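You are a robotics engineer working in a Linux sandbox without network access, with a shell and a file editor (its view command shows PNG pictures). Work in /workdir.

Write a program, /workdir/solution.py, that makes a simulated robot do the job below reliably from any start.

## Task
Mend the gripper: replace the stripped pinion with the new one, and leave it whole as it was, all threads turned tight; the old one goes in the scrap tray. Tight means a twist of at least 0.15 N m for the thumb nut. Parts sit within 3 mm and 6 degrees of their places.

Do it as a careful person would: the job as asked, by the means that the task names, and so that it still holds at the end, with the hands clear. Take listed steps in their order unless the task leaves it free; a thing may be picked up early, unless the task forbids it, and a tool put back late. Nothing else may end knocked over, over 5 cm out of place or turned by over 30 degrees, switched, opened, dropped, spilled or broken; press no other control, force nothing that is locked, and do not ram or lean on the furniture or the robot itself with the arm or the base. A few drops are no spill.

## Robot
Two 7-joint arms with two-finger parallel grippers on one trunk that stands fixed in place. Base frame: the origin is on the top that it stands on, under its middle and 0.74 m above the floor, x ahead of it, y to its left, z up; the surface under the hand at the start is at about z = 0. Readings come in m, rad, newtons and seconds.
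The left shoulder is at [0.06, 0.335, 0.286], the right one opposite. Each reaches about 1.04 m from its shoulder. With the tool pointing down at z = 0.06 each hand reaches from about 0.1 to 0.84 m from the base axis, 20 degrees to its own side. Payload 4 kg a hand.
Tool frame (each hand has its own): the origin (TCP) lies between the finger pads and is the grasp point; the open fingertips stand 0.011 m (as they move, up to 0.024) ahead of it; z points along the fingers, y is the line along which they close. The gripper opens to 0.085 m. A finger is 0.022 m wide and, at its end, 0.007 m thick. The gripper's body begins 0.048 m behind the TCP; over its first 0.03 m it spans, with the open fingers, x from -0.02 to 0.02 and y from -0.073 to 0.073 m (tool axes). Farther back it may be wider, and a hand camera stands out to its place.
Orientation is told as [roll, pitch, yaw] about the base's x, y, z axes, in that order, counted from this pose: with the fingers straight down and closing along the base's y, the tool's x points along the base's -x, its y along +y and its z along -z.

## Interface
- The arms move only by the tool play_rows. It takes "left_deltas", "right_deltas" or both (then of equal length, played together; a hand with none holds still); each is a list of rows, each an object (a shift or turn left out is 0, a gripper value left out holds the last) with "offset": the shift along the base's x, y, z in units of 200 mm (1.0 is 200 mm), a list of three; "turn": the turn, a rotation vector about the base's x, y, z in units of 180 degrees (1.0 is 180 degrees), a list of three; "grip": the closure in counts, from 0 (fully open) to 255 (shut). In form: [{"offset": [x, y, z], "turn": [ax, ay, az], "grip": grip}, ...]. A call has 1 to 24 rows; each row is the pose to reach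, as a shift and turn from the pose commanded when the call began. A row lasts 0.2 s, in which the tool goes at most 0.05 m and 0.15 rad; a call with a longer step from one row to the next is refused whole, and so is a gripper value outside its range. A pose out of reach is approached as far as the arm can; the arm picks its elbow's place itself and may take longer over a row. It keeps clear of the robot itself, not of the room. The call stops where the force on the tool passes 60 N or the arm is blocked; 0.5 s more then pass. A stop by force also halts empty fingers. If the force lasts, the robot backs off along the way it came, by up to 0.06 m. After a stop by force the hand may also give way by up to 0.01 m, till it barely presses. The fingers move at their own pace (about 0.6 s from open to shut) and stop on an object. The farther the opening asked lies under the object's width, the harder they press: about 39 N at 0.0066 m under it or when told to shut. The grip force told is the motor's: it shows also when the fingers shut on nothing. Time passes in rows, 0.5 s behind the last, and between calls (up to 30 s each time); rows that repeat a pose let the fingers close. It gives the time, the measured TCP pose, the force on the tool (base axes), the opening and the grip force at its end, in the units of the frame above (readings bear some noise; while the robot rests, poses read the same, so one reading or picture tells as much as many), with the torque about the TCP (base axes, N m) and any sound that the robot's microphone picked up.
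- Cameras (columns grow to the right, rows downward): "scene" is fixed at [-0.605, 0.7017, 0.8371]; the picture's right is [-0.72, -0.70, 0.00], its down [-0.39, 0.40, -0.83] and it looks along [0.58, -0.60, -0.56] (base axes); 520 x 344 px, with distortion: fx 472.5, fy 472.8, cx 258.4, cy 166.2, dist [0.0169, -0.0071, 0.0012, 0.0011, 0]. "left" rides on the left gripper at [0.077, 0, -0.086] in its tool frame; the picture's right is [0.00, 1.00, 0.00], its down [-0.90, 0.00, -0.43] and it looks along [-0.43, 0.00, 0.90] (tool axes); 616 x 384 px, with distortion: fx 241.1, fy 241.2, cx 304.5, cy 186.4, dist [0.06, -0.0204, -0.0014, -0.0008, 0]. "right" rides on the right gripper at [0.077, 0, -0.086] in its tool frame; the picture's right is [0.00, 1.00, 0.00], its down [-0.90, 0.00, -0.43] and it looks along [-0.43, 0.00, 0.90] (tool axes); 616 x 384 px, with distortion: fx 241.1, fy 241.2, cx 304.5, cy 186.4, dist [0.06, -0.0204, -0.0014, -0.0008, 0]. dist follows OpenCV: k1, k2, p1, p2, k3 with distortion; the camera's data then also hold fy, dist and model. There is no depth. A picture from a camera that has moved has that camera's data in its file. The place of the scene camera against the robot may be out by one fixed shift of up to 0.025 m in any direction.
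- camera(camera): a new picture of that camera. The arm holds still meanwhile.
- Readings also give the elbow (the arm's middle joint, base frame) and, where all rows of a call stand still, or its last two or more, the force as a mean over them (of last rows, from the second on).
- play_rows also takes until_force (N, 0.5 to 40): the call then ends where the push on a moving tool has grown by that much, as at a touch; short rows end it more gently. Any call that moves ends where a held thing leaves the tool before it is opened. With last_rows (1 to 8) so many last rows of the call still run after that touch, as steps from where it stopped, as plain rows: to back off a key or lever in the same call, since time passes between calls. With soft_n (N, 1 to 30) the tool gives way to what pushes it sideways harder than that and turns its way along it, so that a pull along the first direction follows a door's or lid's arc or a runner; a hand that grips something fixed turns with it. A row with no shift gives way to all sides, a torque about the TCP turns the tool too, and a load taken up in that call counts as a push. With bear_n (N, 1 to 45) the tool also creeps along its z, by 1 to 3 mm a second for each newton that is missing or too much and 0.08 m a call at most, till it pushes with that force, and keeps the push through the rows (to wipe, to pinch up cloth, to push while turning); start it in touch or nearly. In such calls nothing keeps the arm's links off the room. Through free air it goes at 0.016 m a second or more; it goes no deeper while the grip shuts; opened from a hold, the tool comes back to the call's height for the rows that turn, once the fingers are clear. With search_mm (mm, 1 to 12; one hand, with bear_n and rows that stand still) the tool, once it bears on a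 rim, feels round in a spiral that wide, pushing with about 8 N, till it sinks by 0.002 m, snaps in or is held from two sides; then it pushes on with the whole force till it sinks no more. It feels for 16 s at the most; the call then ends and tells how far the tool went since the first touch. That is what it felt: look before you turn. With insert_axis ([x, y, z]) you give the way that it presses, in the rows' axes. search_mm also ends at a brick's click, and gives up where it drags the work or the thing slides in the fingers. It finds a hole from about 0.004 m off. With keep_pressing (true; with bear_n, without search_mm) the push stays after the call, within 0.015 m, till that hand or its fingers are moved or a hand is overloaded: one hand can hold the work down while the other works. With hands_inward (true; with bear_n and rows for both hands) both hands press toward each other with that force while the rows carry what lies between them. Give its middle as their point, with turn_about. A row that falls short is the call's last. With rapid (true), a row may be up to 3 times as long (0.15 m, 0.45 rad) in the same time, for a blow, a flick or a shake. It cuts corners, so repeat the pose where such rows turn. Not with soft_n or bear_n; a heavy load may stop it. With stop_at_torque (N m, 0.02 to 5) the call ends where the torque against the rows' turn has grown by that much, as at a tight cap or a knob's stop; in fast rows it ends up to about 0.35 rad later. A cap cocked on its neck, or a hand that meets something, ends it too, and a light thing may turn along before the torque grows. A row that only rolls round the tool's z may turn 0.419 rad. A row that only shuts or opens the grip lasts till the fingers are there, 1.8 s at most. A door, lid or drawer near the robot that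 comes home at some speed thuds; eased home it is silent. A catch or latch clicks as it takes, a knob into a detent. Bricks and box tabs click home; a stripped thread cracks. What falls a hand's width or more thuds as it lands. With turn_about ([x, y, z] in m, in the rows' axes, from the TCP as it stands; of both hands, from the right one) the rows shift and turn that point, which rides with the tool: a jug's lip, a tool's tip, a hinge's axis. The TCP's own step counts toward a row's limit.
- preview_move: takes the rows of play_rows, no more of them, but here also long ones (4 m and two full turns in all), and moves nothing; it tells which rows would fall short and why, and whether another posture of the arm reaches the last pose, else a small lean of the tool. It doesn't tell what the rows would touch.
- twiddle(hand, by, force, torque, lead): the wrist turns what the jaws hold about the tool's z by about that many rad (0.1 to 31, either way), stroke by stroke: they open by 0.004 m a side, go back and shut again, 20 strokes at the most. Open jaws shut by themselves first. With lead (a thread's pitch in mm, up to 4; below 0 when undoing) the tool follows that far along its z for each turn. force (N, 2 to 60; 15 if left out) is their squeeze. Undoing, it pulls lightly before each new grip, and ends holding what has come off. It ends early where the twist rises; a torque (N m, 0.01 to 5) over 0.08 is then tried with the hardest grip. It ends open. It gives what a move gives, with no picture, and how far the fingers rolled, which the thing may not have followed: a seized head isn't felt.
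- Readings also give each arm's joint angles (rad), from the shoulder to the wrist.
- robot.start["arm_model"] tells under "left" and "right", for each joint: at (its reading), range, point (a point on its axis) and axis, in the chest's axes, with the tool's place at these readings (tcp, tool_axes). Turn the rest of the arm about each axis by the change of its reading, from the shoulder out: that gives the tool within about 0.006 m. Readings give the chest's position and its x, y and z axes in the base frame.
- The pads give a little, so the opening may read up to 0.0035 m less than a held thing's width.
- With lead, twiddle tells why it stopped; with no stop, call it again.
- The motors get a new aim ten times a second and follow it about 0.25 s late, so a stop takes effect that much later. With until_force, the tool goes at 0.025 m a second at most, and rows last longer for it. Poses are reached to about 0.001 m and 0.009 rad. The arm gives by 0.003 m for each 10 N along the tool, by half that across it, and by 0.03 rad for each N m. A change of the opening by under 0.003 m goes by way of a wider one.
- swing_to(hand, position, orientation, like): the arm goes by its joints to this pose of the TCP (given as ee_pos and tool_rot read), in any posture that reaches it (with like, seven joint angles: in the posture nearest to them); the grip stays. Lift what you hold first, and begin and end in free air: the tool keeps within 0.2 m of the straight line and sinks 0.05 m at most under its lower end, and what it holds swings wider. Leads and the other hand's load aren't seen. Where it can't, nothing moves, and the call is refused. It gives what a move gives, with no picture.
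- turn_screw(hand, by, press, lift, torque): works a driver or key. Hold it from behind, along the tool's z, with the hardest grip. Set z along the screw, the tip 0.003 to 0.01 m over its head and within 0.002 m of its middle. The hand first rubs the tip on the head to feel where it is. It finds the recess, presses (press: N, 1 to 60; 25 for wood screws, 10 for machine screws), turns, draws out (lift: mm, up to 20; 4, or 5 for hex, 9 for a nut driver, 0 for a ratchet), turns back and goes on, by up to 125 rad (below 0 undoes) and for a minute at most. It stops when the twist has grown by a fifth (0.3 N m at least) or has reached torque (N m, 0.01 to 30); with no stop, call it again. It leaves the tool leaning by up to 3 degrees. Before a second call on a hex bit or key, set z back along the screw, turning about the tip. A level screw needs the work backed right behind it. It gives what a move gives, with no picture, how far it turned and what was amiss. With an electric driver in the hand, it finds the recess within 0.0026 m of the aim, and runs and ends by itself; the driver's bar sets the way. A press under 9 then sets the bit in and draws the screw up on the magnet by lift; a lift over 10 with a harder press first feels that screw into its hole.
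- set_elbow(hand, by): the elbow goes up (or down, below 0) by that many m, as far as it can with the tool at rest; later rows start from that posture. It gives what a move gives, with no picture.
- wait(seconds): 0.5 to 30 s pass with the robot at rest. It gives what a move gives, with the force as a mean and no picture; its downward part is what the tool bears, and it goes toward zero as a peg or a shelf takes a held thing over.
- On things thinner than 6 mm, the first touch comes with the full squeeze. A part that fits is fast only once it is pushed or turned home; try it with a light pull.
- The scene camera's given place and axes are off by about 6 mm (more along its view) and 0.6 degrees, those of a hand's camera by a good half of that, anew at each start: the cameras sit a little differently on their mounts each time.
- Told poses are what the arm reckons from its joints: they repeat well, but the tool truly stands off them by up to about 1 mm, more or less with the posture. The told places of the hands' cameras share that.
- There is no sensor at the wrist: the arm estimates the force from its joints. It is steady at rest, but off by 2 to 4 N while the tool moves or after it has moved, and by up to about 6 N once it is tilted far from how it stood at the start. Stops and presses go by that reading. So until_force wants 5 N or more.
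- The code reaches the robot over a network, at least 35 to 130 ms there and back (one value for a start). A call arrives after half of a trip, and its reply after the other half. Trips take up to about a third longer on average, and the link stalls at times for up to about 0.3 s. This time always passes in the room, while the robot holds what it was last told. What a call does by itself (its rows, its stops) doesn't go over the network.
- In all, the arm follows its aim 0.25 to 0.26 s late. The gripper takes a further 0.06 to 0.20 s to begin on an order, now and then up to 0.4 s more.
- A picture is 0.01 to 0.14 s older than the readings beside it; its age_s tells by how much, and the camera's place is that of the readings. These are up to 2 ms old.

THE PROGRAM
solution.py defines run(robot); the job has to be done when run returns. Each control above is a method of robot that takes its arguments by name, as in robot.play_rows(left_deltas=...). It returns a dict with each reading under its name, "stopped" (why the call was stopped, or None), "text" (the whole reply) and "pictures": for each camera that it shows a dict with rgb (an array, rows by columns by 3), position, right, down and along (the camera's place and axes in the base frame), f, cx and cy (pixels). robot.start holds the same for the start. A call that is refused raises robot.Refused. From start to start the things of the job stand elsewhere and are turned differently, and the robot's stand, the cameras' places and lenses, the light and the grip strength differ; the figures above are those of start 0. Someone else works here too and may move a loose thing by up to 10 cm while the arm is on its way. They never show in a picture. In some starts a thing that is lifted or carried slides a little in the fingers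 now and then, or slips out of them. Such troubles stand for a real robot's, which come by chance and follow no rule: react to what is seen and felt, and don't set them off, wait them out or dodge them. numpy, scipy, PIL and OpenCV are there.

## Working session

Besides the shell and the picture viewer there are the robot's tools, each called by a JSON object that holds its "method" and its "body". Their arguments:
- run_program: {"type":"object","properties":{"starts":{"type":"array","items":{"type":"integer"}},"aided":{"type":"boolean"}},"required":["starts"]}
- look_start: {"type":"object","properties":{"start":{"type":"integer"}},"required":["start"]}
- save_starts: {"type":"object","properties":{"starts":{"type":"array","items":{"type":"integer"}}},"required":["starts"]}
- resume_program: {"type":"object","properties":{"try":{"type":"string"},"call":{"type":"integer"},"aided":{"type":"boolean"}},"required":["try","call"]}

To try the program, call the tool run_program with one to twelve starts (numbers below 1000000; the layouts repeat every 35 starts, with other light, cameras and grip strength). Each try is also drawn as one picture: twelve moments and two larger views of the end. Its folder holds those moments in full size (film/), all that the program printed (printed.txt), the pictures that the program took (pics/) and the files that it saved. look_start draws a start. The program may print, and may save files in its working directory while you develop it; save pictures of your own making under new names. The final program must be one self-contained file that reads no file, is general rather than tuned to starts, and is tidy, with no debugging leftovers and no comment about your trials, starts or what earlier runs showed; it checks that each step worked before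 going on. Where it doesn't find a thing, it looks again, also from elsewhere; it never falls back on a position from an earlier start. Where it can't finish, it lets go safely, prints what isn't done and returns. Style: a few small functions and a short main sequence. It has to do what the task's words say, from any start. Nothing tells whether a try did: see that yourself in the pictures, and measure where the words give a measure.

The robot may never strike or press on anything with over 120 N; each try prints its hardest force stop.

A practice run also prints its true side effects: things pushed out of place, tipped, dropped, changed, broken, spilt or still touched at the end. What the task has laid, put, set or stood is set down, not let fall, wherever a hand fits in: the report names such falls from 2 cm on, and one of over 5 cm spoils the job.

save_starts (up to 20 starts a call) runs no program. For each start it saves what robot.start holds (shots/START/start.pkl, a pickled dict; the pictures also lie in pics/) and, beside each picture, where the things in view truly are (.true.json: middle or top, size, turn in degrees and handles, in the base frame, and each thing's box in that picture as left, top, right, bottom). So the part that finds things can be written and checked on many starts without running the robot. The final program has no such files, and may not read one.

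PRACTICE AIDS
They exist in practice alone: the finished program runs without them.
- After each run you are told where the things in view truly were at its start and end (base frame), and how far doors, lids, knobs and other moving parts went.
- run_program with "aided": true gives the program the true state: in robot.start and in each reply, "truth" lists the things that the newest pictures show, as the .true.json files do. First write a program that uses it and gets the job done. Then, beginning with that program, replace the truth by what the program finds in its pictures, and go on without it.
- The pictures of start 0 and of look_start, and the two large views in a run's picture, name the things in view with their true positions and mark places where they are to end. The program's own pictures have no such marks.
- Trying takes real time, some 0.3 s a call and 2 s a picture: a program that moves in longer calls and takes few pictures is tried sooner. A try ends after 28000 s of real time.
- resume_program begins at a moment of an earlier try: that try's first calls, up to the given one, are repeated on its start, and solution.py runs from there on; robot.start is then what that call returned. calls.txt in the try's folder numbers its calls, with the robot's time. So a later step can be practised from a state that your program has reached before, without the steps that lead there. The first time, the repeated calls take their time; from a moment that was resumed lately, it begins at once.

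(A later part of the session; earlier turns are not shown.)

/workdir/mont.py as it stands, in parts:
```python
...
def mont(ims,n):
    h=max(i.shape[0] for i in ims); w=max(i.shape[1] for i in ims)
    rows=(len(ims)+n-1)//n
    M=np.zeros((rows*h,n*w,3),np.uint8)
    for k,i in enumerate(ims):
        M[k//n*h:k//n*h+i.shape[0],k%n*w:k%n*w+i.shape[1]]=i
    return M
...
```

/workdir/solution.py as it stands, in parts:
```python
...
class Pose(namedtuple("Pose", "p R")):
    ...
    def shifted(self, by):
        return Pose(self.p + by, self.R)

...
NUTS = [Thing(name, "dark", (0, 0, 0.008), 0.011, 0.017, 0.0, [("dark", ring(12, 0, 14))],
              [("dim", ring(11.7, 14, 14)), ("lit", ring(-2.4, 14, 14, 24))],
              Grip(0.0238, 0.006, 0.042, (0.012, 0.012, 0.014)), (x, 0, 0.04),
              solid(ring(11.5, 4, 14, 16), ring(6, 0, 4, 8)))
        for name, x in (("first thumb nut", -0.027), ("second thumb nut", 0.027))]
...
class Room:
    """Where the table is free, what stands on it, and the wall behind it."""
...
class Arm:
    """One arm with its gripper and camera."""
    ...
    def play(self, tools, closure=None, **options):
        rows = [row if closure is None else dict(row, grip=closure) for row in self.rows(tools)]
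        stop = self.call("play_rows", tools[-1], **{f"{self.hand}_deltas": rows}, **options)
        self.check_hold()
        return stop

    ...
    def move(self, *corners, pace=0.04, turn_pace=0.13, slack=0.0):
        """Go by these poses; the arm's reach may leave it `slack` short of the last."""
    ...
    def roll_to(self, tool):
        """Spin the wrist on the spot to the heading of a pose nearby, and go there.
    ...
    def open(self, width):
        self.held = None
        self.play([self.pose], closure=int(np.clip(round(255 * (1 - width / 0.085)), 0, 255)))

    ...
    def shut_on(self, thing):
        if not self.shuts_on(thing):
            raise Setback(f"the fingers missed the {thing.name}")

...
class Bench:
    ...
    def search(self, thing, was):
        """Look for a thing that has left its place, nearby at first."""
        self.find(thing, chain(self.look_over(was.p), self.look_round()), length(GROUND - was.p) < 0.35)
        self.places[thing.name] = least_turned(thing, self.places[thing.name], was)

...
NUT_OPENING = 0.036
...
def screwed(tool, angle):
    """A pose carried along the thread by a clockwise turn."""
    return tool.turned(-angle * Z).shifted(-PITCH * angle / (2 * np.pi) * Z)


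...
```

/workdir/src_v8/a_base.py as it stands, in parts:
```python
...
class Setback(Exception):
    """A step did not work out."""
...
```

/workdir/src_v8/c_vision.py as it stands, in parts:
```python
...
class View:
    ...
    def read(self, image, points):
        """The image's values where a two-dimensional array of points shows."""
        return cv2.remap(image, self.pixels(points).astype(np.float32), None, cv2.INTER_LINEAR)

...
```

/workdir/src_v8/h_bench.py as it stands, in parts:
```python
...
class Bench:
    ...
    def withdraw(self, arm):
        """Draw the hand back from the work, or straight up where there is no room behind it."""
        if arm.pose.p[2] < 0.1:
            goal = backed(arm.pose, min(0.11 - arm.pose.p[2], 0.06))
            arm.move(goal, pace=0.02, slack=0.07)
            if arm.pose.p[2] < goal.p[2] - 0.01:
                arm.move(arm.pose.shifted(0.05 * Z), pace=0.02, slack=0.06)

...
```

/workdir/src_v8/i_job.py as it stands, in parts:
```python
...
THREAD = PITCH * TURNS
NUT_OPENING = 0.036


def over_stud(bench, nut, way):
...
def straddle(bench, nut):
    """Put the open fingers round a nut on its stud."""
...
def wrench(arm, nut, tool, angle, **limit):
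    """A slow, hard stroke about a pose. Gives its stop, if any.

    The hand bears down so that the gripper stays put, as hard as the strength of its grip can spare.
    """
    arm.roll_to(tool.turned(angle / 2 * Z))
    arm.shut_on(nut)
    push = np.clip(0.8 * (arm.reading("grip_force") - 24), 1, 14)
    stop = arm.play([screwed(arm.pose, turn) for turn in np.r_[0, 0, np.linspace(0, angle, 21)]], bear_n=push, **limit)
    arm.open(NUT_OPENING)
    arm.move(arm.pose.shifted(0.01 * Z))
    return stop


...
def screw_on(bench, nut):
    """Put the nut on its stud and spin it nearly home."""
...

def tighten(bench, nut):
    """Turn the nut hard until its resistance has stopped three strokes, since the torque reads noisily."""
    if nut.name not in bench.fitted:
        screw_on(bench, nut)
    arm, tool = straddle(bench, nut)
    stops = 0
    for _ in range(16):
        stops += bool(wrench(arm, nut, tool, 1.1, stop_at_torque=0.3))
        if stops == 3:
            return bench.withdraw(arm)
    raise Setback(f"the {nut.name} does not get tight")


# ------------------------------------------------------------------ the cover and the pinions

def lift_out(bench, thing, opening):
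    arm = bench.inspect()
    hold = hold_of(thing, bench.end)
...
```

```bash
cd /workdir && grep -E "#(69[89]|70[01]) " runs/053_start728/log.txt | cut -c1-700; sed -n 698,702p runs/053_start728/calls.txt; cat > x10.py <<'EOF'

import re
def run(robot):
    arm = Arm(robot, 'right', Room()); t0 = arm.pose; nut = NUTS[0]
    def go(limit, push, shut=True, angle=1.1, still=0):
        arm.open(NUT_OPENING); arm.move(arm.pose.shifted(0.004 * Z)); arm.roll_to(t0)
        if shut: arm.shut_on(nut)
        z0 = arm.pose.p[2]
        o = {}
        if push: o['bear_n'] = push
        if limit: o['stop_at_torque'] = limit
        stop = arm.play([screwed(arm.pose, t) for t in np.r_[0, 0, np.linspace(0, angle, 21)]], **o)
        m = re.search(r'row (\d+)', stop)
        return (m.group(1) if m else '--') + f'/{(arm.pose.p[2]-z0)*1000:.0f}'
    for shut, push in (False, 0), (True, 5.5):
        for limit in (0.06, 0.1, 0.14, 0.18) if not shut else (0.18, 0.22, 0.26, 0.3):
            print(shut, push, limit, *[go(limit, push, shut) for _ in range(6)], flush=True)
EOF
cat src/[a-y]_*.py x10.py | grep -v '^ *note(' > solution.py
```

```text
  #698 t1264.9 play_ r  p[0.1557, 0.0452, 0.074] r[0.002, -0.002, -0.599] w0.0364 g0 F[0.3, 1.9, -0.5] Mz-0.25 q [0.4 0.6 0.8] e0.64 
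  #699 t1265.7 play_ r  p[0.1552, 0.0458, 0.0685] r[0.001, -0.002, -0.602] w0.0364 g0 F[0.4, 2.1, -0.2] Mz-0.09 q [0.4 0.6 0.8] e0.63 
  #700 t1266.6 play_ r  p[0.1557, 0.0462, 0.0687] r[0.004, -0.002, -0.6] w0.0234 g30 F[1.9, 3.1, 0.3] Mz0.06 q [0.4 0.6 0.8] e0.63 
  #701 t1268.3 play_ r {'bear_n': np.float64(5.2), 'stop_at_torque': 0.3} p[0.1553, 0.0462, 0.0683] r[0.0, -0.004, -0.663] w0.0234 g31 F[1.9, 2.7, 0.5] Mz-0.29 q [0.4 0.6 0.7] e0.63 {'stopped': 'stopped in row 6 (right hand): the torque grew by the amount asked; the commanded pose is now the measured one', 'stopped in row 6 (right hand)': 'the torque grew by the amount asked; the commanded pose is now the measured one'}
698 1264.9 s play_rows
699 1265.7 s play_rows
700 1266.6 s play_rows
701 1268.3 s play_rows
702 1269.3 s play_rows
```

{"method": "resume_program", "body": {"try": "053_start728", "call": 700, "aided": true}}

```text
start 728: the program ran to its end; ended at 1662 s after 264 calls; force stops 0; side effects: gr nut1 is still touched; picture: runs/054_start728/film.png
truly, at the start (base frame, m): gripper body middle [0.16, 0.021, 0.025], turned 119.0 degrees; short rack finger middle [0.204, 0.068, 0.025], turned 119.0 degrees; long rack finger middle [0.206, 0.024, 0.025], turned 119.0 degrees; new pinion middle [0.191, 0.253, 0.012], turned -174.0 degrees; window cover middle [0.166, 0.024, 0.036], turned 119.0 degrees; thumb nut middle [0.179, 0.001, 0.047], turned 119.0 degrees; thumb nut middle [0.153, 0.048, 0.047], turned 119.0 degrees; stripped pinion middle [0.166, 0.024, 0.032], turned 119.0 degrees; scrap tray top [0.036, -0.162, 0.004], turned 100.0 degrees
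truly, at the end (base frame, m): gripper body middle [0.156, 0.021, 0.025], turned 112.0 degrees; short rack finger middle [0.205, 0.061, 0.025], turned 112.0 degrees; long rack finger middle [0.202, 0.018, 0.025], turned 112.0 degrees; new pinion middle [0.162, 0.023, 0.032], turned -158.0 degrees; window cover middle [0.162, 0.023, 0.035], turned 112.0 degrees; thumb nut middle [0.173, -0.002, 0.047], turned -23.0 degrees; thumb nut middle [0.152, 0.048, 0.047], turned -50.0 degrees; stripped pinion middle [0.036, -0.163, 0.016], turned -30.0 degrees; scrap tray top [0.036, -0.162, 0.004], turned 100.0 degrees; scrap tray middle [0.036, -0.162, 0.015], turned 100.0 degrees; leaflet middle [-0.168, 0.094, 0.133], turned 93.0 degrees
False 0 0.06 --/-0 --/-0 --/-0 --/-0 --/-0 --/-0
False 0 0.1 --/-0 --/-0 --/-0 --/-0 --/-0 --/-0
False 0 0.14 --/-0 --/-0 --/-0 --/-0 --/-0 --/-0
False 0 0.18 --/-0 --/-0 --/-0 --/-0 --/-0 --/-0
True 5.5 0.18 6/-1 5/-0 5/-0 5/-0 5/0 5/-0
True 5.5 0.22 14/-2 5/0 5/1 --/-3 5/-0 6/-0
True 5.5 0.26 6/-0 6/-0 15/-2 6/-0 6/-0 6/-0
True 5.5 0.3 15/-2 15/-2 6/-0 6/-0 6/-0 6/-0
```

```bash
cd /workdir && cp final_v8.py solution.py; ls runs/052_start729/pics | grep png | tr '\n' ' '; echo; ls runs/052_start732/pics | grep png | tr '\n' ' '; cat mont.py
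```

```text
000_left.png 000_right.png 000_scene.png 001_right.png 002_left.png 003_scene.png 008_right.png 013_left.png 015_right.png 018_left.png 019_scene.png 029_left.png 033_left.png 053_left.png 057_left.png 061_left.png 160_left.png 171_left.png 175_left.png 192_left.png 195_left.png 199_left.png 289_left.png 299_left.png 303_left.png 317_left.png 321_left.png 341_right.png 344_right.png 351_right.png 358_right.png 368_left.png 372_left.png 374_left.png 382_left.png 386_left.png 390_left.png 392_left.png 400_left.png 408_left.png 412_left.png 414_left.png 421_left.png 429_left.png 434_left.png 436_left.png 443_left.png 522_left.png 526_left.png 550_left.png 554_left.png 556_left.png 563_left.png 641_left.png 645_left.png 675_left.png 
000_left.png 000_right.png 000_scene.png 001_right.png 002_left.png 003_scene.png 008_right.png 011_left.png 013_right.png 016_left.png 017_scene.png 023_left.png 028_left.png 048_left.png 052_left.png 056_left.png 156_left.png 166_left.png 171_left.png 188_left.png 191_left.png 195_left.png 285_left.png 296_left.png 300_left.png 313_left.png 318_left.png 325_left.png 332_left.png 335_left.png 339_left.png 341_left.png 350_left.png 354_left.png 358_left.png 360_left.png 367_left.png 376_left.png 380_left.png 382_left.png 389_left.png 397_left.png 402_left.png 404_left.png 411_left.png 490_left.png 494_left.png 537_left.png 541_left.png 543_left.png 550_left.png 629_left.png 633_left.png 662_left.png import pickle,numpy as np,cv2,sys
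from PIL import Image
def mont(ims,n):
    h=max(i.shape[0] for i in ims); w=max(i.shape[1] for i in ims)
    rows=(len(ims)+n-1)//n
    M=np.zeros((rows*h,n*w,3),np.uint8)
    for k,i in enumerate(ims):
        M[k//n*h:k//n*h+i.shape[0],k%n*w:k%n*w+i.shape[1]]=i
    return M
if __name__=='__main__':
  for g in range(3):
    ims=[]
    for s in range(g*12,min(35,g*12+12)):
        d=pickle.load(open(f'shots/{s}/start.pkl','rb'))
        im=d['pictures']['scene']['rgb'].copy()
        cv2.putText(im,str(s),(5,25),0,0.9,(255,0,0),2)
        ims.append(im)
    Image.fromarray(mont(ims,3)).save(f'pics/m{g}.png')
```

```bash
cd /workdir && cat > mp.py <<'EOF'
import sys,glob,cv2,numpy as np
from PIL import Image
from mont import mont
ims=[]
for a in sys.argv[2:]:
    run,ns=a.split(':')
    for n in ns.split(','):
        f=glob.glob(f'runs/{run}/pics/{n}_*.png')[0]
        im=np.array(Image.open(f).convert('RGB'))[60:384,140:470].copy(); cv2.putText(im,n,(5,20),0,0.6,(255,255,0),2); ims.append(im)
Image.fromarray(mont(ims,int(sys.argv[1]))).save('pics/a.png')
EOF
python3 mp.py 4 052_start729:372,374,382,386,390,392 052_start732:339,341,350,354,358,360; sed -n 372,392p runs/052_start729/calls.txt | tr '\n' ';'
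```

```text
372 692.2 s play_rows;373 692.3 s preview_move;374 694.9 s play_rows;375 695.1 s camera;376 696.0 s play_rows;377 697.9 s play_rows;378 698.8 s play_rows;379 700.0 s play_rows;380 701.3 s play_rows;381 701.4 s preview_move;382 702.2 s play_rows;383 702.4 s camera;384 703.9 s play_rows;385 704.0 s preview_move;386 705.5 s play_rows;387 705.7 s camera;388 706.9 s play_rows;389 707.1 s camera;390 708.3 s play_rows;391 710.2 s play_rows;392 711.4 s play_rows;
```

View /workdir/pics/a.png

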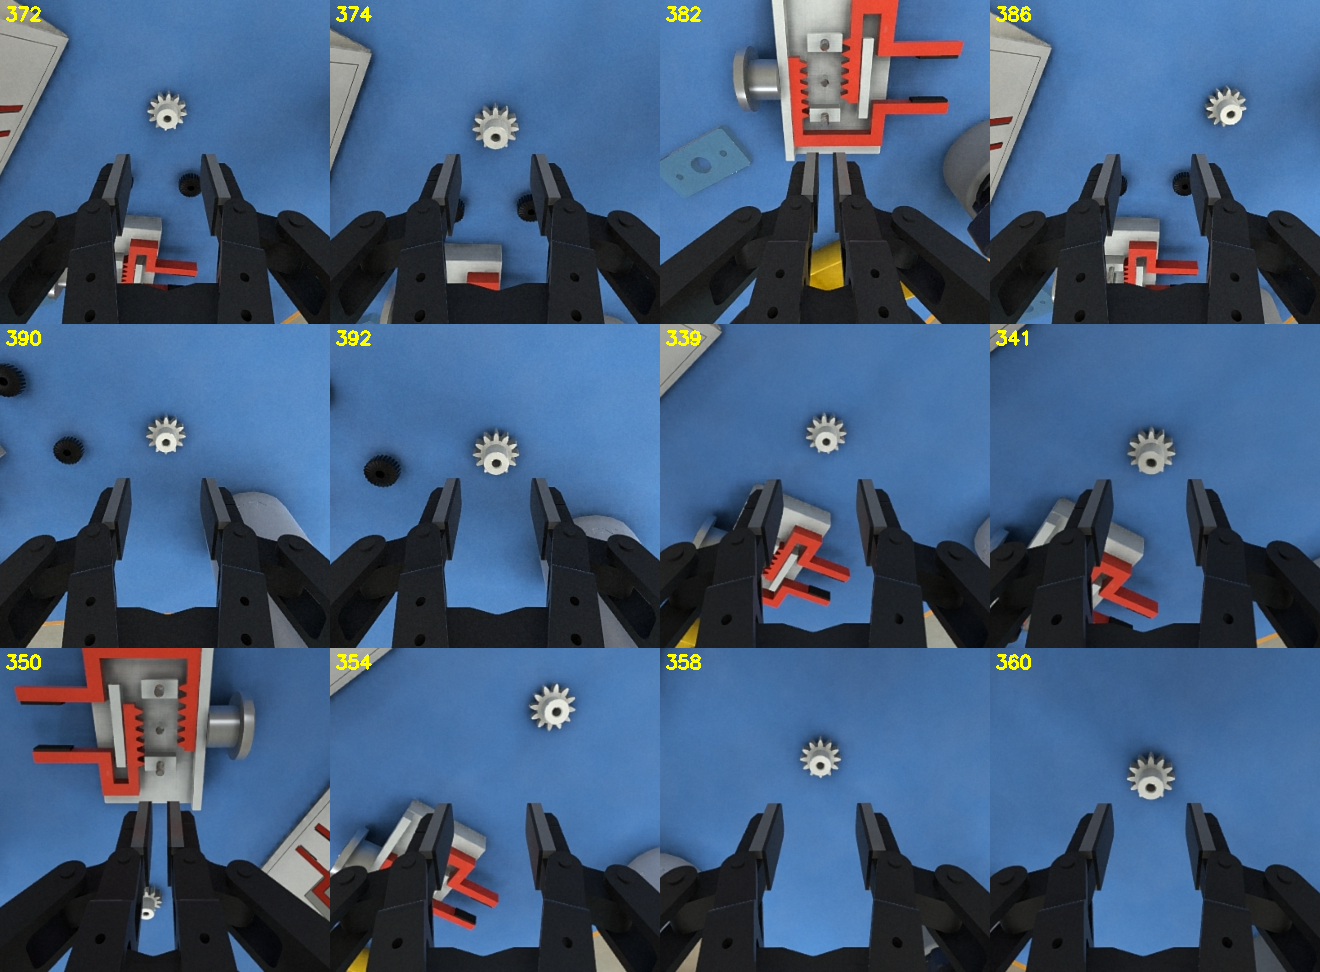

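```bash
cd /workdir && python3 - <<'EOF'
s=open('src/i_job.py').read()
old=s[s.index('def tighten'):s.index('# ------------------------------------------------------------------ the cover and the pinions')]
new='''def tighten(bench, nut):
    """Turn the nut hard until its resistance has stopped three strokes.

    The later strokes ask for less twist, though still more than is tight, since a weak grip slides round the nut.
    """
    if nut.name not in bench.fitted:
        screw_on(bench, nut)
    arm, tool = straddle(bench, nut)
    stops = 0
    for torque in 5 * [2 * TIGHT] + 11 * [1.4 * TIGHT]:
        stops += bool(wrench(arm, nut, tool, 1.1, stop_at_torque=torque))
        if stops == 3:
            return bench.withdraw(arm)
    raise Setback(f"the {nut.name} does not get tight")


'''
s=s.replace(old,new).replace("NUT_OPENING = 0.036\n","NUT_OPENING = 0.036\nTIGHT = 0.15       # the least twist of a tight nut, in N m\n")
open('src/i_job.py','w').write(s)
EOF
sed -n 1,8p src/i_job.py; grep -h "stop_at_torque" runs/0[345]*/log.txt | grep -o "'stopped': '[^']*'" | sed -E 's/row [0-9]+ \((left|right)/row N (/' | sort | uniq -c
```

```text
# ------------------------------------------------------------------ the thumb nuts

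PITCH, TURNS = 0.001, 6
THREAD = PITCH * TURNS
NUT_OPENING = 0.036
TIGHT = 0.15       # the least twist of a tight nut, in N m


    240 'stopped': 'stopped in row N ( hand): the torque grew by the amount asked; the commanded pose is now the measured one'
```

```bash
cd /workdir && python3 - <<'EOF'
s=open('src/i_job.py').read()
s=s.replace('stops += bool(wrench(arm, nut, tool, 1.1, stop_at_torque=torque))','stops += "torque" in wrench(arm, nut, tool, 1.1, stop_at_torque=torque)')
s=s.replace('"""A slow, hard stroke about a pose. Gives its stop, if any.','"""A slow, hard stroke about a pose. Gives the reason of its stop, if any.')
open('src/i_job.py','w').write(s)
EOF
cat src/e_kin.py; ./build.sh final && python3 chk.py; rm -rf src_v9; cp -r src src_v9; cp solution.py final_v9.py; md5sum solution.py
```

```text
# ------------------------------------------------------------------ the arms' postures

SIDES = {"left": 1.0, "right": -1.0}
SHOULDER, UPPER_ARM, FOREARM, HAND = np.array([0.06, 0.335, 0.286]), 0.4208, 0.3143, 0.3095
MAST = np.zeros(3)
JOINT_LIMITS = np.array([3.05, 2.19, 3.05, 2.53, 3.05, 2.04, 3.05])
SWIVELS = np.linspace(-1.35, 1.35, 19)
HALF_TURN = np.diag([-1.0, -1.0, 1.0])
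# Balls (x, y, z, radius) in the tool's frame that cover the hand; the first is the fingers' end.
HAND_BALLS = np.array([(0, 0, 0.012, 0.026), (0, 0.042, -0.05, 0.028), (0, -0.042, -0.05, 0.028),
                       (0.077, 0, -0.095, 0.028), (0.055, 0, -0.165, 0.03), (-0.045, 0, -0.085, 0.025),
                       *[(0, 0, -z, 0.046) for z in (0.1, 0.15, 0.2, 0.255, 0.31)]])
RADII = np.r_[HAND_BALLS[:, 3], np.full(13, 0.046)]


def zyz_angles(turns, flip_beyond):
    first, last = np.arctan2(turns[:, 1, 2], turns[:, 0, 2]), np.arctan2(turns[:, 2, 1], -turns[:, 2, 0])
    angles = np.c_[first, np.arccos(np.clip(turns[:, 2, 2], -1, 1)), last]
    flip = np.any(np.abs(angles) > flip_beyond, axis=1, keepdims=True)
    return np.where(flip, wrapped(angles * (1, -1, 1) + (np.pi, 0, np.pi)), angles)


def postures(hand, tool):
    """Joint angles that reach the pose, one row for each swivel of the elbow; None if out of reach."""
    mirror = np.array([1, SIDES[hand], 1])
    axes = tool.R * np.outer(mirror, mirror)
    reach = tool.p * mirror - HAND * axes[:, 2] - SHOULDER
    span = length(reach)
    if not 0.15 < span < UPPER_ARM + FOREARM - 0.002:
        return None
    ahead = reach / span
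    out = unit(np.cross(Z, ahead))
    bend = np.outer(np.cos(SWIVELS), np.cross(ahead, out)) + np.outer(np.sin(SWIVELS), out)
    along = (UPPER_ARM ** 2 - FOREARM ** 2 + span ** 2) / (2 * span)
    elbow = along * ahead + np.sqrt(UPPER_ARM ** 2 - along ** 2) * bend
    upper, fore, hinge = unit(elbow), unit(reach - elbow), np.cross(bend, ahead)
    shoulder = zyz_angles(np.stack([np.cross(hinge, upper), hinge, upper], 2), (9, 9, np.pi / 2))
    wrist = zyz_angles(np.stack([np.cross(hinge, fore), hinge, fore], 1) @ axes @ HALF_TURN, (2.2, 9, 9))
    return np.c_[shoulder * (-1, 1, 1), np.arccos(np.sum(upper * fore, 1)), wrist]


def links(joints):
    """The left arm's upper arm, forearm and tool axes, for each row of joint angles."""
    upper = Rotation.from_euler("ZYZ", joints[:, :3] * (-1, 1, 1)).as_matrix()
    fore = upper @ spin(joints[:, 3:4] * Y)
    tool = fore @ Rotation.from_euler("ZYZ", joints[:, 4:]).as_matrix() @ HALF_TURN
    return UPPER_ARM * upper[:, None, :, 2], FOREARM * fore[:, None, :, 2], tool


def tool_at(hand, joints):
    mirror = np.array([1, SIDES[hand], 1])
    upper, fore, axes = map(np.squeeze, links(joints[None]))
    return Pose((SHOULDER + upper + fore + HAND * axes[:, 2]) * mirror, axes * np.outer(mirror, mirror))


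def balls(hand, joints):
    """The middles of the balls that cover hand and arm, for each row of joint angles."""
    upper, fore, tool = links(joints)
    points = np.hstack([upper + fore + (HAND_BALLS[:, :3] + HAND * Z) @ tool.transpose(0, 2, 1),
                        upper + fore * np.linspace(0, 0.85, 7)[:, None], upper * np.linspace(0.4, 0.9, 6)[:, None]])
    return (SHOULDER + points) * (1, SIDES[hand], 1)


def strains(room, hand, joints):
    """How near each posture is to obstacles and joint limits: each that is met adds one."""
    points = balls(hand, joints)
    other_arm = column_gap(points, SHOULDER[0], -SIDES[hand] * SHOULDER[1], 0.05, 0.76)
    gaps = [(gap - RADII).min(1) / 0.016 for gap in (*room.gaps(points), other_arm)]
    gaps += [(gap - RADII)[:, 1:].min(1) / 0.008 for gap in room.low_gaps(points)]
    slack = np.c_[JOINT_LIMITS - np.abs(joints), joints[:, 3] - 0.1] / 0.11
    return np.exp(-np.maximum(np.c_[np.transpose(gaps), slack], -6)).sum(1)


def best_posture(room, hand, tool):
    """The least strain with which the hand reaches the pose, and the joint angles for it."""
    joints = postures(hand, tool)
    if joints is None:
        return 999.0, None
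    cost = strains(room, hand, joints) + 0.1 * SWIVELS ** 2 + 0.025 * joints[:, 6] ** 2
    return cost.min(), joints[cost.argmin()]


def strain(room, hand, *tools):
    return max(best_posture(room, hand, tool)[0] for tool in tools)


def between(start, end, pace, turn_pace):
    """Poses in even steps from just after start to end."""
    step = start.step_to(end)
    count = int(np.ceil(max(length(step[:3]) / pace, length(step[3:]) / turn_pace, 1)))
    return [start.nudged(step * k / count) for k in range(1, count + 1)]


def path_strain(room, hand, corners, limit=999.0):
    worst = 0.0
    for start, end in zip(corners, corners[1:]):
        for tool in between(start, end, 0.04, 0.35):
            worst = max(worst, strain(room, hand, tool))
            if worst > limit:
                return worst
    return worst


def pointing_down(p, yaw, tilt=0.0):
    """The tool's pose at p; a tilt raises the camera's side of the hand."""
    return Pose(np.array(p, float), spin(yaw * Z) @ spin(tilt * Y) @ TOOL_DOWN)


def heading(tool):
    return np.arctan2(-tool.R[0, 1], tool.R[1, 1])


def facing_out(hand, p, tilt=0.0):
    """The pose at p, pointing down, at which the wrist is in the middle of its range."""
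    away = p - SHOULDER * (1, SIDES[hand], 1)
    return pointing_down(p, np.arctan2(away[1], away[0]) + np.pi, tilt)


def twist(hand, tool):
    """How far the wrist is wound from the middle of its range."""
    return wrapped(heading(tool) - heading(facing_out(hand, tool.p)))


def azimuth(hand, p):
    """In which direction a place lies from the shoulder: 0 is ahead, and the arm's own side is positive."""
    return np.arctan2(SIDES[hand] * p[1] - SHOULDER[1], p[0] - SHOULDER[0])


def outward(hand, direction, radius):
    """A high pose in that direction from the shoulder."""
    place = SHOULDER * (1, 1, 0) + radius * spin(direction * Z) @ X + 0.42 * Z
    return facing_out(hand, place * (1, SIDES[hand], 1))


def legs(corners, longest):
    """Postures in steps that turn no joint but the last by more than `longest`."""
    return np.vstack([np.linspace(start, end, int(np.abs(end - start)[:6].max() / longest) + 2)[1:]
                      for start, end in zip(corners, corners[1:])])


def joint_way(room, hand, start, end):
    """The cost of a swing and the postures on its way; the arm tucks itself in where it has to."""
    first, last = (best_posture(room, hand, outward(hand, azimuth(hand, tool_at(hand, joints).p), 0.15))[1]
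                   for joints in (start, end))
    ways = [start, end], [start, first, end], [start, last, end], [start, first, last, end]
    cost, way = min(((strains(room, hand, legs(way, 0.1)).max() + 0.08 * len(way), way) for way in ways), key=cost_of)
    return cost, legs(way, 1.2)


1807 solution.py
long find_leaflet 28
long push_plan 24
unused def run
[] ':]))\n            return\n    print("The gripper is mended.")\n'
b83881a99339e69dd4236ac8f1631b9e  solution.py
```

{"method": "run_program", "body": {"starts": [728,1051,1052,1053,1054,1055,1056,1057,1058,1059,1060,1061]}}

```text
start 728: the program ran to its end; ended at 1187 s after 646 calls; force stops 0; side effects: none; picture: runs/055_start728/film.png
truly, at the start (base frame, m): gripper body middle [0.16, 0.021, 0.025], turned 119.0 degrees; short rack finger middle [0.204, 0.068, 0.025], turned 119.0 degrees; long rack finger middle [0.206, 0.024, 0.025], turned 119.0 degrees; new pinion middle [0.191, 0.253, 0.012], turned -174.0 degrees; window cover middle [0.166, 0.024, 0.036], turned 119.0 degrees; thumb nut middle [0.179, 0.001, 0.047], turned 119.0 degrees; thumb nut middle [0.153, 0.048, 0.047], turned 119.0 degrees; stripped pinion middle [0.166, 0.024, 0.032], turned 119.0 degrees; scrap tray top [0.036, -0.162, 0.004], turned 100.0 degrees
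truly, at the end (base frame, m): gripper body middle [0.16, 0.019, 0.025], turned 115.0 degrees; short rack finger middle [0.206, 0.062, 0.025], turned 115.0 degrees; long rack finger middle [0.205, 0.019, 0.025], turned 115.0 degrees; new pinion middle [0.166, 0.022, 0.032], turned -156.0 degrees; window cover middle [0.166, 0.022, 0.035], turned 115.0 degrees; thumb nut middle [0.177, -0.003, 0.047], turned -20.0 degrees; thumb nut middle [0.154, 0.046, 0.047], turned -41.0 degrees; stripped pinion middle [0.035, -0.163, 0.016], turned -60.0 degrees; scrap tray top [0.036, -0.162, 0.004], turned 100.0 degrees; scrap tray middle [0.036, -0.162, 0.015], turned 100.0 degrees
The gripper is mended.

start 1051: the program ran to its end; ended at 1078 s after 602 calls; force stops 0; side effects: none; picture: runs/055_start1051/film.png
truly, at the start (base frame, m): gripper body middle [0.146, -0.136, 0.025], turned -125.0 degrees; short rack finger middle [0.085, -0.117, 0.025], turned -125.0 degrees; long rack finger middle [0.123, -0.096, 0.025], turned -125.0 degrees; new pinion middle [0.234, -0.378, 0.012], turned -138.0 degrees; window cover middle [0.141, -0.133, 0.036], turned -125.0 degrees; thumb nut middle [0.156, -0.111, 0.047], turned -125.0 degrees; thumb nut middle [0.125, -0.155, 0.047], turned -125.0 degrees; stripped pinion middle [0.141, -0.133, 0.032], turned -125.0 degrees; scrap tray top [0.153, 0.062, 0.004], turned -78.0 degrees; hex key set middle [0.504, -0.64, 0.014], turned 115.0 degrees; leaflet middle [0.436, -0.194, 0.133], turned -77.0 degrees
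truly, at the end (base frame, m): gripper body middle [0.146, -0.141, 0.025], turned -128.0 degrees; short rack finger middle [0.086, -0.118, 0.025], turned -128.0 degrees; long rack finger middle [0.124, -0.1, 0.025], turned -127.0 degrees; new pinion middle [0.14, -0.137, 0.032], turned 142.0 degrees; window cover middle [0.14, -0.137, 0.035], turned -127.0 degrees; thumb nut middle [0.157, -0.115, 0.047], turned -179.0 degrees; thumb nut middle [0.124, -0.158, 0.047], turned -175.0 degrees; stripped pinion middle [0.154, 0.062, 0.016], turned -29.0 degrees; scrap tray top [0.153, 0.062, 0.004], turned -78.0 degrees; scrap tray middle [0.153, 0.062, 0.015], turned -78.0 degrees; leaflet middle [0.436, -0.194, 0.133], turned -77.0 degrees
The gripper is mended.

start 1052: the program ran to its end; ended at 1053 s after 608 calls; force stops 0; side effects: none; picture: runs/055_start1052/film.png
truly, at the start (base frame, m): gripper body middle [0.279, 0.457, 0.025], turned -179.0 degrees; short rack finger middle [0.259, 0.518, 0.025], turned -179.0 degrees; long rack finger middle [0.298, 0.499, 0.025], turned -179.0 degrees; new pinion middle [0.267, 0.247, 0.012], turned -9.0 degrees; window cover middle [0.279, 0.464, 0.036], turned -179.0 degrees; thumb nut middle [0.306, 0.464, 0.047], turned -179.0 degrees; thumb nut middle [0.252, 0.463, 0.047], turned -179.0 degrees; stripped pinion middle [0.279, 0.464, 0.032], turned -179.0 degrees; scrap tray top [0.601, 0.442, 0.004], turned -103.0 degrees; leaflet middle [0.459, 0.094, 0.133], turned -144.0 degrees; scrap tray middle [0.601, 0.442, 0.015], turned -103.0 degrees
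truly, at the end (base frame, m): gripper body middle [0.281, 0.458, 0.025], turned 175.0 degrees; short rack finger middle [0.267, 0.52, 0.025], turned 175.0 degrees; long rack finger middle [0.303, 0.497, 0.025], turned 175.0 degrees; new pinion middle [0.282, 0.464, 0.032], turned 54.0 degrees; window cover middle [0.281, 0.463, 0.035], turned 175.0 degrees; thumb nut middle [0.308, 0.462, 0.047], turned 130.0 degrees; thumb nut middle [0.254, 0.466, 0.047], turned 160.0 degrees; hex key set middle [0.186, -0.314, 0.014], turned 70.0 degrees
The gripper is mended.

start 1053: the program ran to its end; ended at 1090 s after 604 calls; force stops 0; side effects: none; picture: runs/055_start1053/film.png
truly, at the start (base frame, m): gripper body middle [0.37, 0.338, 0.025], turned -116.0 degrees; short rack finger middle [0.306, 0.347, 0.025], turned -116.0 degrees; long rack finger middle [0.341, 0.374, 0.025], turned -116.0 degrees; new pinion middle [0.196, 0.199, 0.012], turned 78.0 degrees; window cover middle [0.364, 0.341, 0.036], turned -116.0 degrees; thumb nut middle [0.375, 0.365, 0.047], turned -116.0 degrees; thumb nut middle [0.352, 0.317, 0.047], turned -116.0 degrees; stripped pinion middle [0.364, 0.341, 0.032], turned -116.0 degrees; scrap tray top [0.445, 0.562, 0.004], turned -128.0 degrees; leaflet middle [0.529, 0.172, 0.133], turned -139.0 degrees; scrap tray middle [0.445, 0.562, 0.015], turned -128.0 degrees
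truly, at the end (base frame, m): gripper body middle [0.371, 0.337, 0.025], turned -117.0 degrees; short rack finger middle [0.309, 0.347, 0.025], turned -117.0 degrees; long rack finger middle [0.343, 0.373, 0.025], turned -117.0 degrees; new pinion middle [0.366, 0.34, 0.032], turned 153.0 degrees; window cover middle [0.365, 0.34, 0.035], turned -117.0 degrees; thumb nut middle [0.378, 0.364, 0.047], turned 105.0 degrees; thumb nut middle [0.353, 0.316, 0.047], turned 106.0 degrees; stripped pinion middle [0.445, 0.563, 0.016], turned 180.0 degrees; scrap tray top [0.445, 0.562, 0.004], turned -128.0 degrees; leaflet middle [0.529, 0.172, 0.133], turned -139.0 degrees; hex key set middle [0.186, -0.314, 0.014], turned 70.0 degrees
The gripper is mended.

start 1054: the program ran to its end; ended at 1131 s after 611 calls; force stops 0; side effects: none; picture: runs/055_start1054/film.png
truly, at the start (base frame, m): gripper body middle [0.169, -0.055, 0.025], turned -16.0 degrees; short rack finger middle [0.171, -0.119, 0.025], turned -16.0 degrees; long rack finger middle [0.139, -0.09, 0.025], turned -16.0 degrees; new pinion middle [0.064, -0.229, 0.012], turned 130.0 degrees; window cover middle [0.167, -0.061, 0.036], turned -16.0 degrees; thumb nut middle [0.141, -0.054, 0.047], turned -16.0 degrees; thumb nut middle [0.193, -0.069, 0.047], turned -16.0 degrees; stripped pinion middle [0.167, -0.061, 0.032], turned -16.0 degrees; scrap tray top [0.286, 0.169, 0.004], turned -100.0 degrees; leaflet middle [0.398, -0.213, 0.133], turned -88.0 degrees; scrap tray middle [0.286, 0.169, 0.015], turned -100.0 degrees; hex key set middle [0.504, -0.64, 0.014], turned 115.0 degrees; calculator middle [0.483, 0.45, 0.01], turned -98.0 degrees
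truly, at the end (base frame, m): gripper body middle [0.171, -0.053, 0.025], turned -19.0 degrees; short rack finger middle [0.17, -0.116, 0.025], turned -19.0 degrees; long rack finger middle [0.14, -0.086, 0.025], turned -19.0 degrees; new pinion middle [0.169, -0.059, 0.032], turned 161.0 degrees; window cover middle [0.169, -0.059, 0.035], turned -19.0 degrees; thumb nut middle [0.143, -0.051, 0.047], turned -147.0 degrees; thumb nut middle [0.194, -0.068, 0.047], turned 175.0 degrees; stripped pinion middle [0.285, 0.168, 0.016], turned -30.0 degrees; scrap tray top [0.286, 0.169, 0.004], turned -100.0 degrees; leaflet middle [0.398, -0.213, 0.133], turned -88.0 degrees; scrap tray middle [0.286, 0.169, 0.015], turned -100.0 degrees
The gripper is mended.

start 1055: the program ran to its end; ended at 1133 s after 638 calls; force stops 0; side effects: none; picture: runs/055_start1055/film.png
truly, at the start (base frame, m): gripper body middle [0.177, -0.136, 0.025], turned -65.0 degrees; short rack finger middle [0.13, -0.18, 0.025], turned -65.0 degrees; long rack finger middle [0.131, -0.136, 0.025], turned -65.0 degrees; new pinion middle [0.214, 0.087, 0.012], turned 137.0 degrees; window cover middle [0.171, -0.139, 0.036], turned -65.0 degrees; thumb nut middle [0.159, -0.114, 0.047], turned -65.0 degrees; thumb nut middle [0.182, -0.163, 0.047], turned -65.0 degrees; stripped pinion middle [0.171, -0.139, 0.032], turned -65.0 degrees; scrap tray top [0.029, 0.147, 0.004], turned -118.0 degrees; hex key set middle [0.504, -0.54, 0.014], turned 115.0 degrees; leaflet middle [0.386, -0.018, 0.133], turned -91.0 degrees
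truly, at the end (base frame, m): gripper body middle [0.179, -0.137, 0.025], turned -68.0 degrees; short rack finger middle [0.13, -0.177, 0.025], turned -68.0 degrees; long rack finger middle [0.134, -0.134, 0.025], turned -68.0 degrees; new pinion middle [0.173, -0.139, 0.032], turned 142.0 degrees; window cover middle [0.174, -0.139, 0.035], turned -68.0 degrees; thumb nut middle [0.163, -0.114, 0.047], turned -165.0 degrees; thumb nut middle [0.183, -0.164, 0.047], turned 149.0 degrees; stripped pinion middle [0.03, 0.147, 0.016], turned -60.0 degrees; scrap tray top [0.029, 0.147, 0.004], turned -118.0 degrees; leaflet middle [0.386, -0.018, 0.133], turned -91.0 degrees
The gripper is mended.

start 1056: the program ran to its end; ended at 1065 s after 597 calls; force stops 0; side effects: none; picture: runs/055_start1056/film.png
truly, at the start (base frame, m): gripper body middle [0.223, -0.208, 0.025], turned -101.0 degrees; short rack finger middle [0.159, -0.216, 0.025], turned -101.0 degrees; long rack finger middle [0.186, -0.182, 0.025], turned -101.0 degrees; new pinion middle [0.2, -0.073, 0.012], turned -5.0 degrees; window cover middle [0.216, -0.207, 0.036], turned -101.0 degrees; thumb nut middle [0.221, -0.181, 0.047], turned -101.0 degrees; thumb nut middle [0.211, -0.234, 0.047], turned -101.0 degrees; stripped pinion middle [0.216, -0.207, 0.032], turned -101.0 degrees; scrap tray top [0.151, 0.113, 0.004], turned -108.0 degrees; leaflet middle [0.462, -0.073, 0.133], turned -92.0 degrees; hex key set middle [0.504, -0.64, 0.014], turned 115.0 degrees
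truly, at the end (base frame, m): gripper body middle [0.223, -0.209, 0.025], turned -102.0 degrees; short rack finger middle [0.16, -0.217, 0.025], turned -101.0 degrees; long rack finger middle [0.187, -0.182, 0.025], turned -102.0 degrees; new pinion middle [0.217, -0.208, 0.032], turned -42.0 degrees; window cover middle [0.217, -0.208, 0.035], turned -102.0 degrees; thumb nut middle [0.223, -0.182, 0.047], turned -142.0 degrees; thumb nut middle [0.212, -0.234, 0.047], turned -119.0 degrees; stripped pinion middle [0.152, 0.114, 0.016], turned -179.0 degrees; scrap tray top [0.151, 0.113, 0.004], turned -108.0 degrees; leaflet middle [0.462, -0.073, 0.133], turned -92.0 degrees
The gripper is mended.

start 1057: the program ran to its end; ended at 1089 s after 607 calls; force stops 0; side effects: none; picture: runs/055_start1057/film.png
truly, at the start (base frame, m): gripper body middle [0.163, 0.151, 0.025], turned 76.0 degrees; short rack finger middle [0.227, 0.155, 0.025], turned 76.0 degrees; long rack finger middle [0.198, 0.122, 0.025], turned 76.0 degrees; new pinion middle [0.174, 0.506, 0.012], turned 147.0 degrees; window cover middle [0.169, 0.149, 0.036], turned 76.0 degrees; thumb nut middle [0.163, 0.123, 0.047], turned 76.0 degrees; thumb nut middle [0.176, 0.176, 0.047], turned 76.0 degrees; stripped pinion middle [0.169, 0.149, 0.032], turned 76.0 degrees; scrap tray top [0.243, -0.083, 0.004], turned 61.0 degrees; scrap tray middle [0.243, -0.083, 0.015], turned 61.0 degrees
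truly, at the end (base frame, m): gripper body middle [0.164, 0.151, 0.025], turned 92.0 degrees; short rack finger middle [0.223, 0.172, 0.025], turned 92.0 degrees; long rack finger middle [0.206, 0.133, 0.025], turned 92.0 degrees; new pinion middle [0.17, 0.151, 0.032], turned 120.0 degrees; window cover middle [0.17, 0.152, 0.035], turned 92.0 degrees; thumb nut middle [0.171, 0.124, 0.047], turned 19.0 degrees; thumb nut middle [0.169, 0.178, 0.047], turned -12.0 degrees; stripped pinion middle [0.243, -0.082, 0.016], turned 61.0 degrees; scrap tray top [0.243, -0.083, 0.004], turned 61.0 degrees; scrap tray middle [0.243, -0.083, 0.015], turned 61.0 degrees; leaflet middle [-0.146, 0.273, 0.133], turned 91.0 degrees
The gripper is mended.

start 1058: the program ran to its end; ended at 1204 s after 642 calls; force stops 0; side effects: none; picture: runs/055_start1058/film.png
truly, at the start (base frame, m): gripper body middle [0.171, -0.061, 0.025], turned -89.0 degrees; short rack finger middle [0.11, -0.082, 0.025], turned -89.0 degrees; long rack finger middle [0.129, -0.043, 0.025], turned -89.0 degrees; new pinion middle [0.106, -0.206, 0.012], turned 70.0 degrees; window cover middle [0.164, -0.062, 0.036], turned -89.0 degrees; thumb nut middle [0.164, -0.035, 0.047], turned -89.0 degrees; thumb nut middle [0.165, -0.089, 0.047], turned -89.0 degrees; stripped pinion middle [0.164, -0.062, 0.032], turned -89.0 degrees; leaflet middle [0.445, -0.111, 0.133], turned -84.0 degrees; scrap tray middle [0.196, 0.187, 0.015], turned -101.0 degrees; hex key set middle [0.504, -0.64, 0.014], turned 115.0 degrees; calculator middle [0.483, 0.45, 0.01], turned -98.0 degrees
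truly, at the end (base frame, m): gripper body middle [0.172, -0.061, 0.025], turned -90.0 degrees; short rack finger middle [0.112, -0.08, 0.025], turned -90.0 degrees; long rack finger middle [0.131, -0.041, 0.025], turned -90.0 degrees; new pinion middle [0.166, -0.061, 0.032], turned 29.0 degrees; window cover middle [0.166, -0.061, 0.035], turned -90.0 degrees; thumb nut middle [0.166, -0.034, 0.047], turned 176.0 degrees; thumb nut middle [0.166, -0.088, 0.047], turned -147.0 degrees; stripped pinion middle [0.196, 0.187, 0.016], turned -90.0 degrees; scrap tray top [0.196, 0.187, 0.004], turned -101.0 degrees; leaflet middle [0.445, -0.111, 0.133], turned -84.0 degrees; scrap tray middle [0.196, 0.187, 0.015], turned -101.0 degrees
Setback: the cover slipped out of the fingers
The gripper is mended.

start 1059: the program ran to its end; ended at 1238 s after 671 calls; force stops 0; side effects: none; picture: runs/055_start1059/film.png
truly, at the start (base frame, m): gripper body middle [0.208, -0.223, 0.025], turned -112.0 degrees; short rack finger middle [0.145, -0.218, 0.025], turned -112.0 degrees; long rack finger middle [0.177, -0.189, 0.025], turned -112.0 degrees; new pinion middle [-0.05, -0.495, 0.012], turned 118.0 degrees; window cover middle [0.202, -0.221, 0.036], turned -112.0 degrees; thumb nut middle [0.213, -0.196, 0.047], turned -112.0 degrees; thumb nut middle [0.192, -0.246, 0.047], turned -112.0 degrees; scrap tray top [0.17, 0.008, 0.004], turned -93.0 degrees; leaflet middle [0.44, -0.414, 0.133], turned -93.0 degrees; hex key set middle [0.504, -0.84, 0.014], turned 115.0 degrees; scrap tray middle [0.17, 0.008, 0.015], turned -93.0 degrees; calculator middle [0.484, 0.25, 0.01], turned -98.0 degrees
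truly, at the end (base frame, m): gripper body middle [0.211, -0.224, 0.025], turned -111.0 degrees; short rack finger middle [0.148, -0.219, 0.025], turned -111.0 degrees; long rack finger middle [0.179, -0.191, 0.025], turned -111.0 degrees; new pinion middle [0.205, -0.221, 0.032], turned 157.0 degrees; window cover middle [0.205, -0.221, 0.035], turned -111.0 degrees; thumb nut middle [0.214, -0.196, 0.047], turned -164.0 degrees; thumb nut middle [0.195, -0.247, 0.047], turned -173.0 degrees; stripped pinion middle [0.17, 0.007, 0.016], turned -31.0 degrees; scrap tray top [0.17, 0.008, 0.004], turned -93.0 degrees; scrap tray middle [0.17, 0.008, 0.015], turned -93.0 degrees; leaflet middle [0.44, -0.414, 0.133], turned -93.0 degrees
The gripper is mended.

start 1060: the program ran to its end; ended at 1270 s after 667 calls; force stops 0; side effects: none; picture: runs/055_start1060/film.png
truly, at the start (base frame, m): gripper body middle [0.177, -0.011, 0.025], turned -66.0 degrees; short rack finger middle [0.13, -0.053, 0.025], turned -66.0 degrees; long rack finger middle [0.132, -0.01, 0.025], turned -66.0 degrees; new pinion middle [0.113, -0.167, 0.012], turned 75.0 degrees; window cover middle [0.171, -0.013, 0.036], turned -66.0 degrees; thumb nut middle [0.161, 0.011, 0.047], turned -66.0 degrees; thumb nut middle [0.182, -0.038, 0.047], turned -66.0 degrees; stripped pinion middle [0.171, -0.013, 0.032], turned -66.0 degrees; scrap tray top [0.185, 0.182, 0.004], turned -119.0 degrees; leaflet middle [0.421, -0.112, 0.133], turned -87.0 degrees; scrap tray middle [0.185, 0.182, 0.015], turned -119.0 degrees; calculator middle [0.483, 0.45, 0.01], turned -98.0 degrees
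truly, at the end (base frame, m): gripper body middle [0.175, -0.005, 0.025], turned -61.0 degrees; short rack finger middle [0.132, -0.051, 0.025], turned -62.0 degrees; long rack finger middle [0.13, -0.008, 0.025], turned -61.0 degrees; new pinion middle [0.17, -0.008, 0.032], turned 58.0 degrees; window cover middle [0.17, -0.009, 0.035], turned -61.0 degrees; thumb nut middle [0.157, 0.015, 0.047], turned 160.0 degrees; thumb nut middle [0.183, -0.032, 0.047], turned 171.0 degrees; stripped pinion middle [0.184, 0.181, 0.016], turned -121.0 degrees; scrap tray top [0.185, 0.182, 0.004], turned -119.0 degrees; leaflet middle [0.421, -0.112, 0.133], turned -87.0 degrees; scrap tray middle [0.185, 0.182, 0.015], turned -119.0 degrees
Setback: the new pinion slipped out of the fingers
The gripper is mended.

start 1061: the program ran to its end; ended at 1203 s after 645 calls; force stops 0; side effects: none; picture: runs/055_start1061/film.png
truly, at the start (base frame, m): gripper body middle [0.191, 0.2, 0.025], turned 113.0 degrees; short rack finger middle [0.239, 0.241, 0.025], turned 113.0 degrees; long rack finger middle [0.236, 0.198, 0.025], turned 113.0 degrees; new pinion middle [0.066, 0.127, 0.012], turned 123.0 degrees; window cover middle [0.197, 0.202, 0.036], turned 113.0 degrees; thumb nut middle [0.207, 0.177, 0.047], turned 113.0 degrees; thumb nut middle [0.186, 0.227, 0.047], turned 113.0 degrees; scrap tray top [0.235, -0.098, 0.004], turned 107.0 degrees; scrap tray middle [0.235, -0.098, 0.015], turned 107.0 degrees
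truly, at the end (base frame, m): gripper body middle [0.189, 0.2, 0.025], turned 113.0 degrees; short rack finger middle [0.237, 0.241, 0.025], turned 113.0 degrees; long rack finger middle [0.234, 0.198, 0.025], turned 113.0 degrees; new pinion middle [0.195, 0.202, 0.032], turned 111.0 degrees; window cover middle [0.195, 0.203, 0.035], turned 112.0 degrees; thumb nut middle [0.205, 0.178, 0.047], turned 3.0 degrees; thumb nut middle [0.185, 0.227, 0.047], turned -38.0 degrees; stripped pinion middle [0.235, -0.096, 0.016], turned 61.0 degrees; scrap tray top [0.235, -0.098, 0.004], turned 107.0 degrees
The gripper is mended.
```

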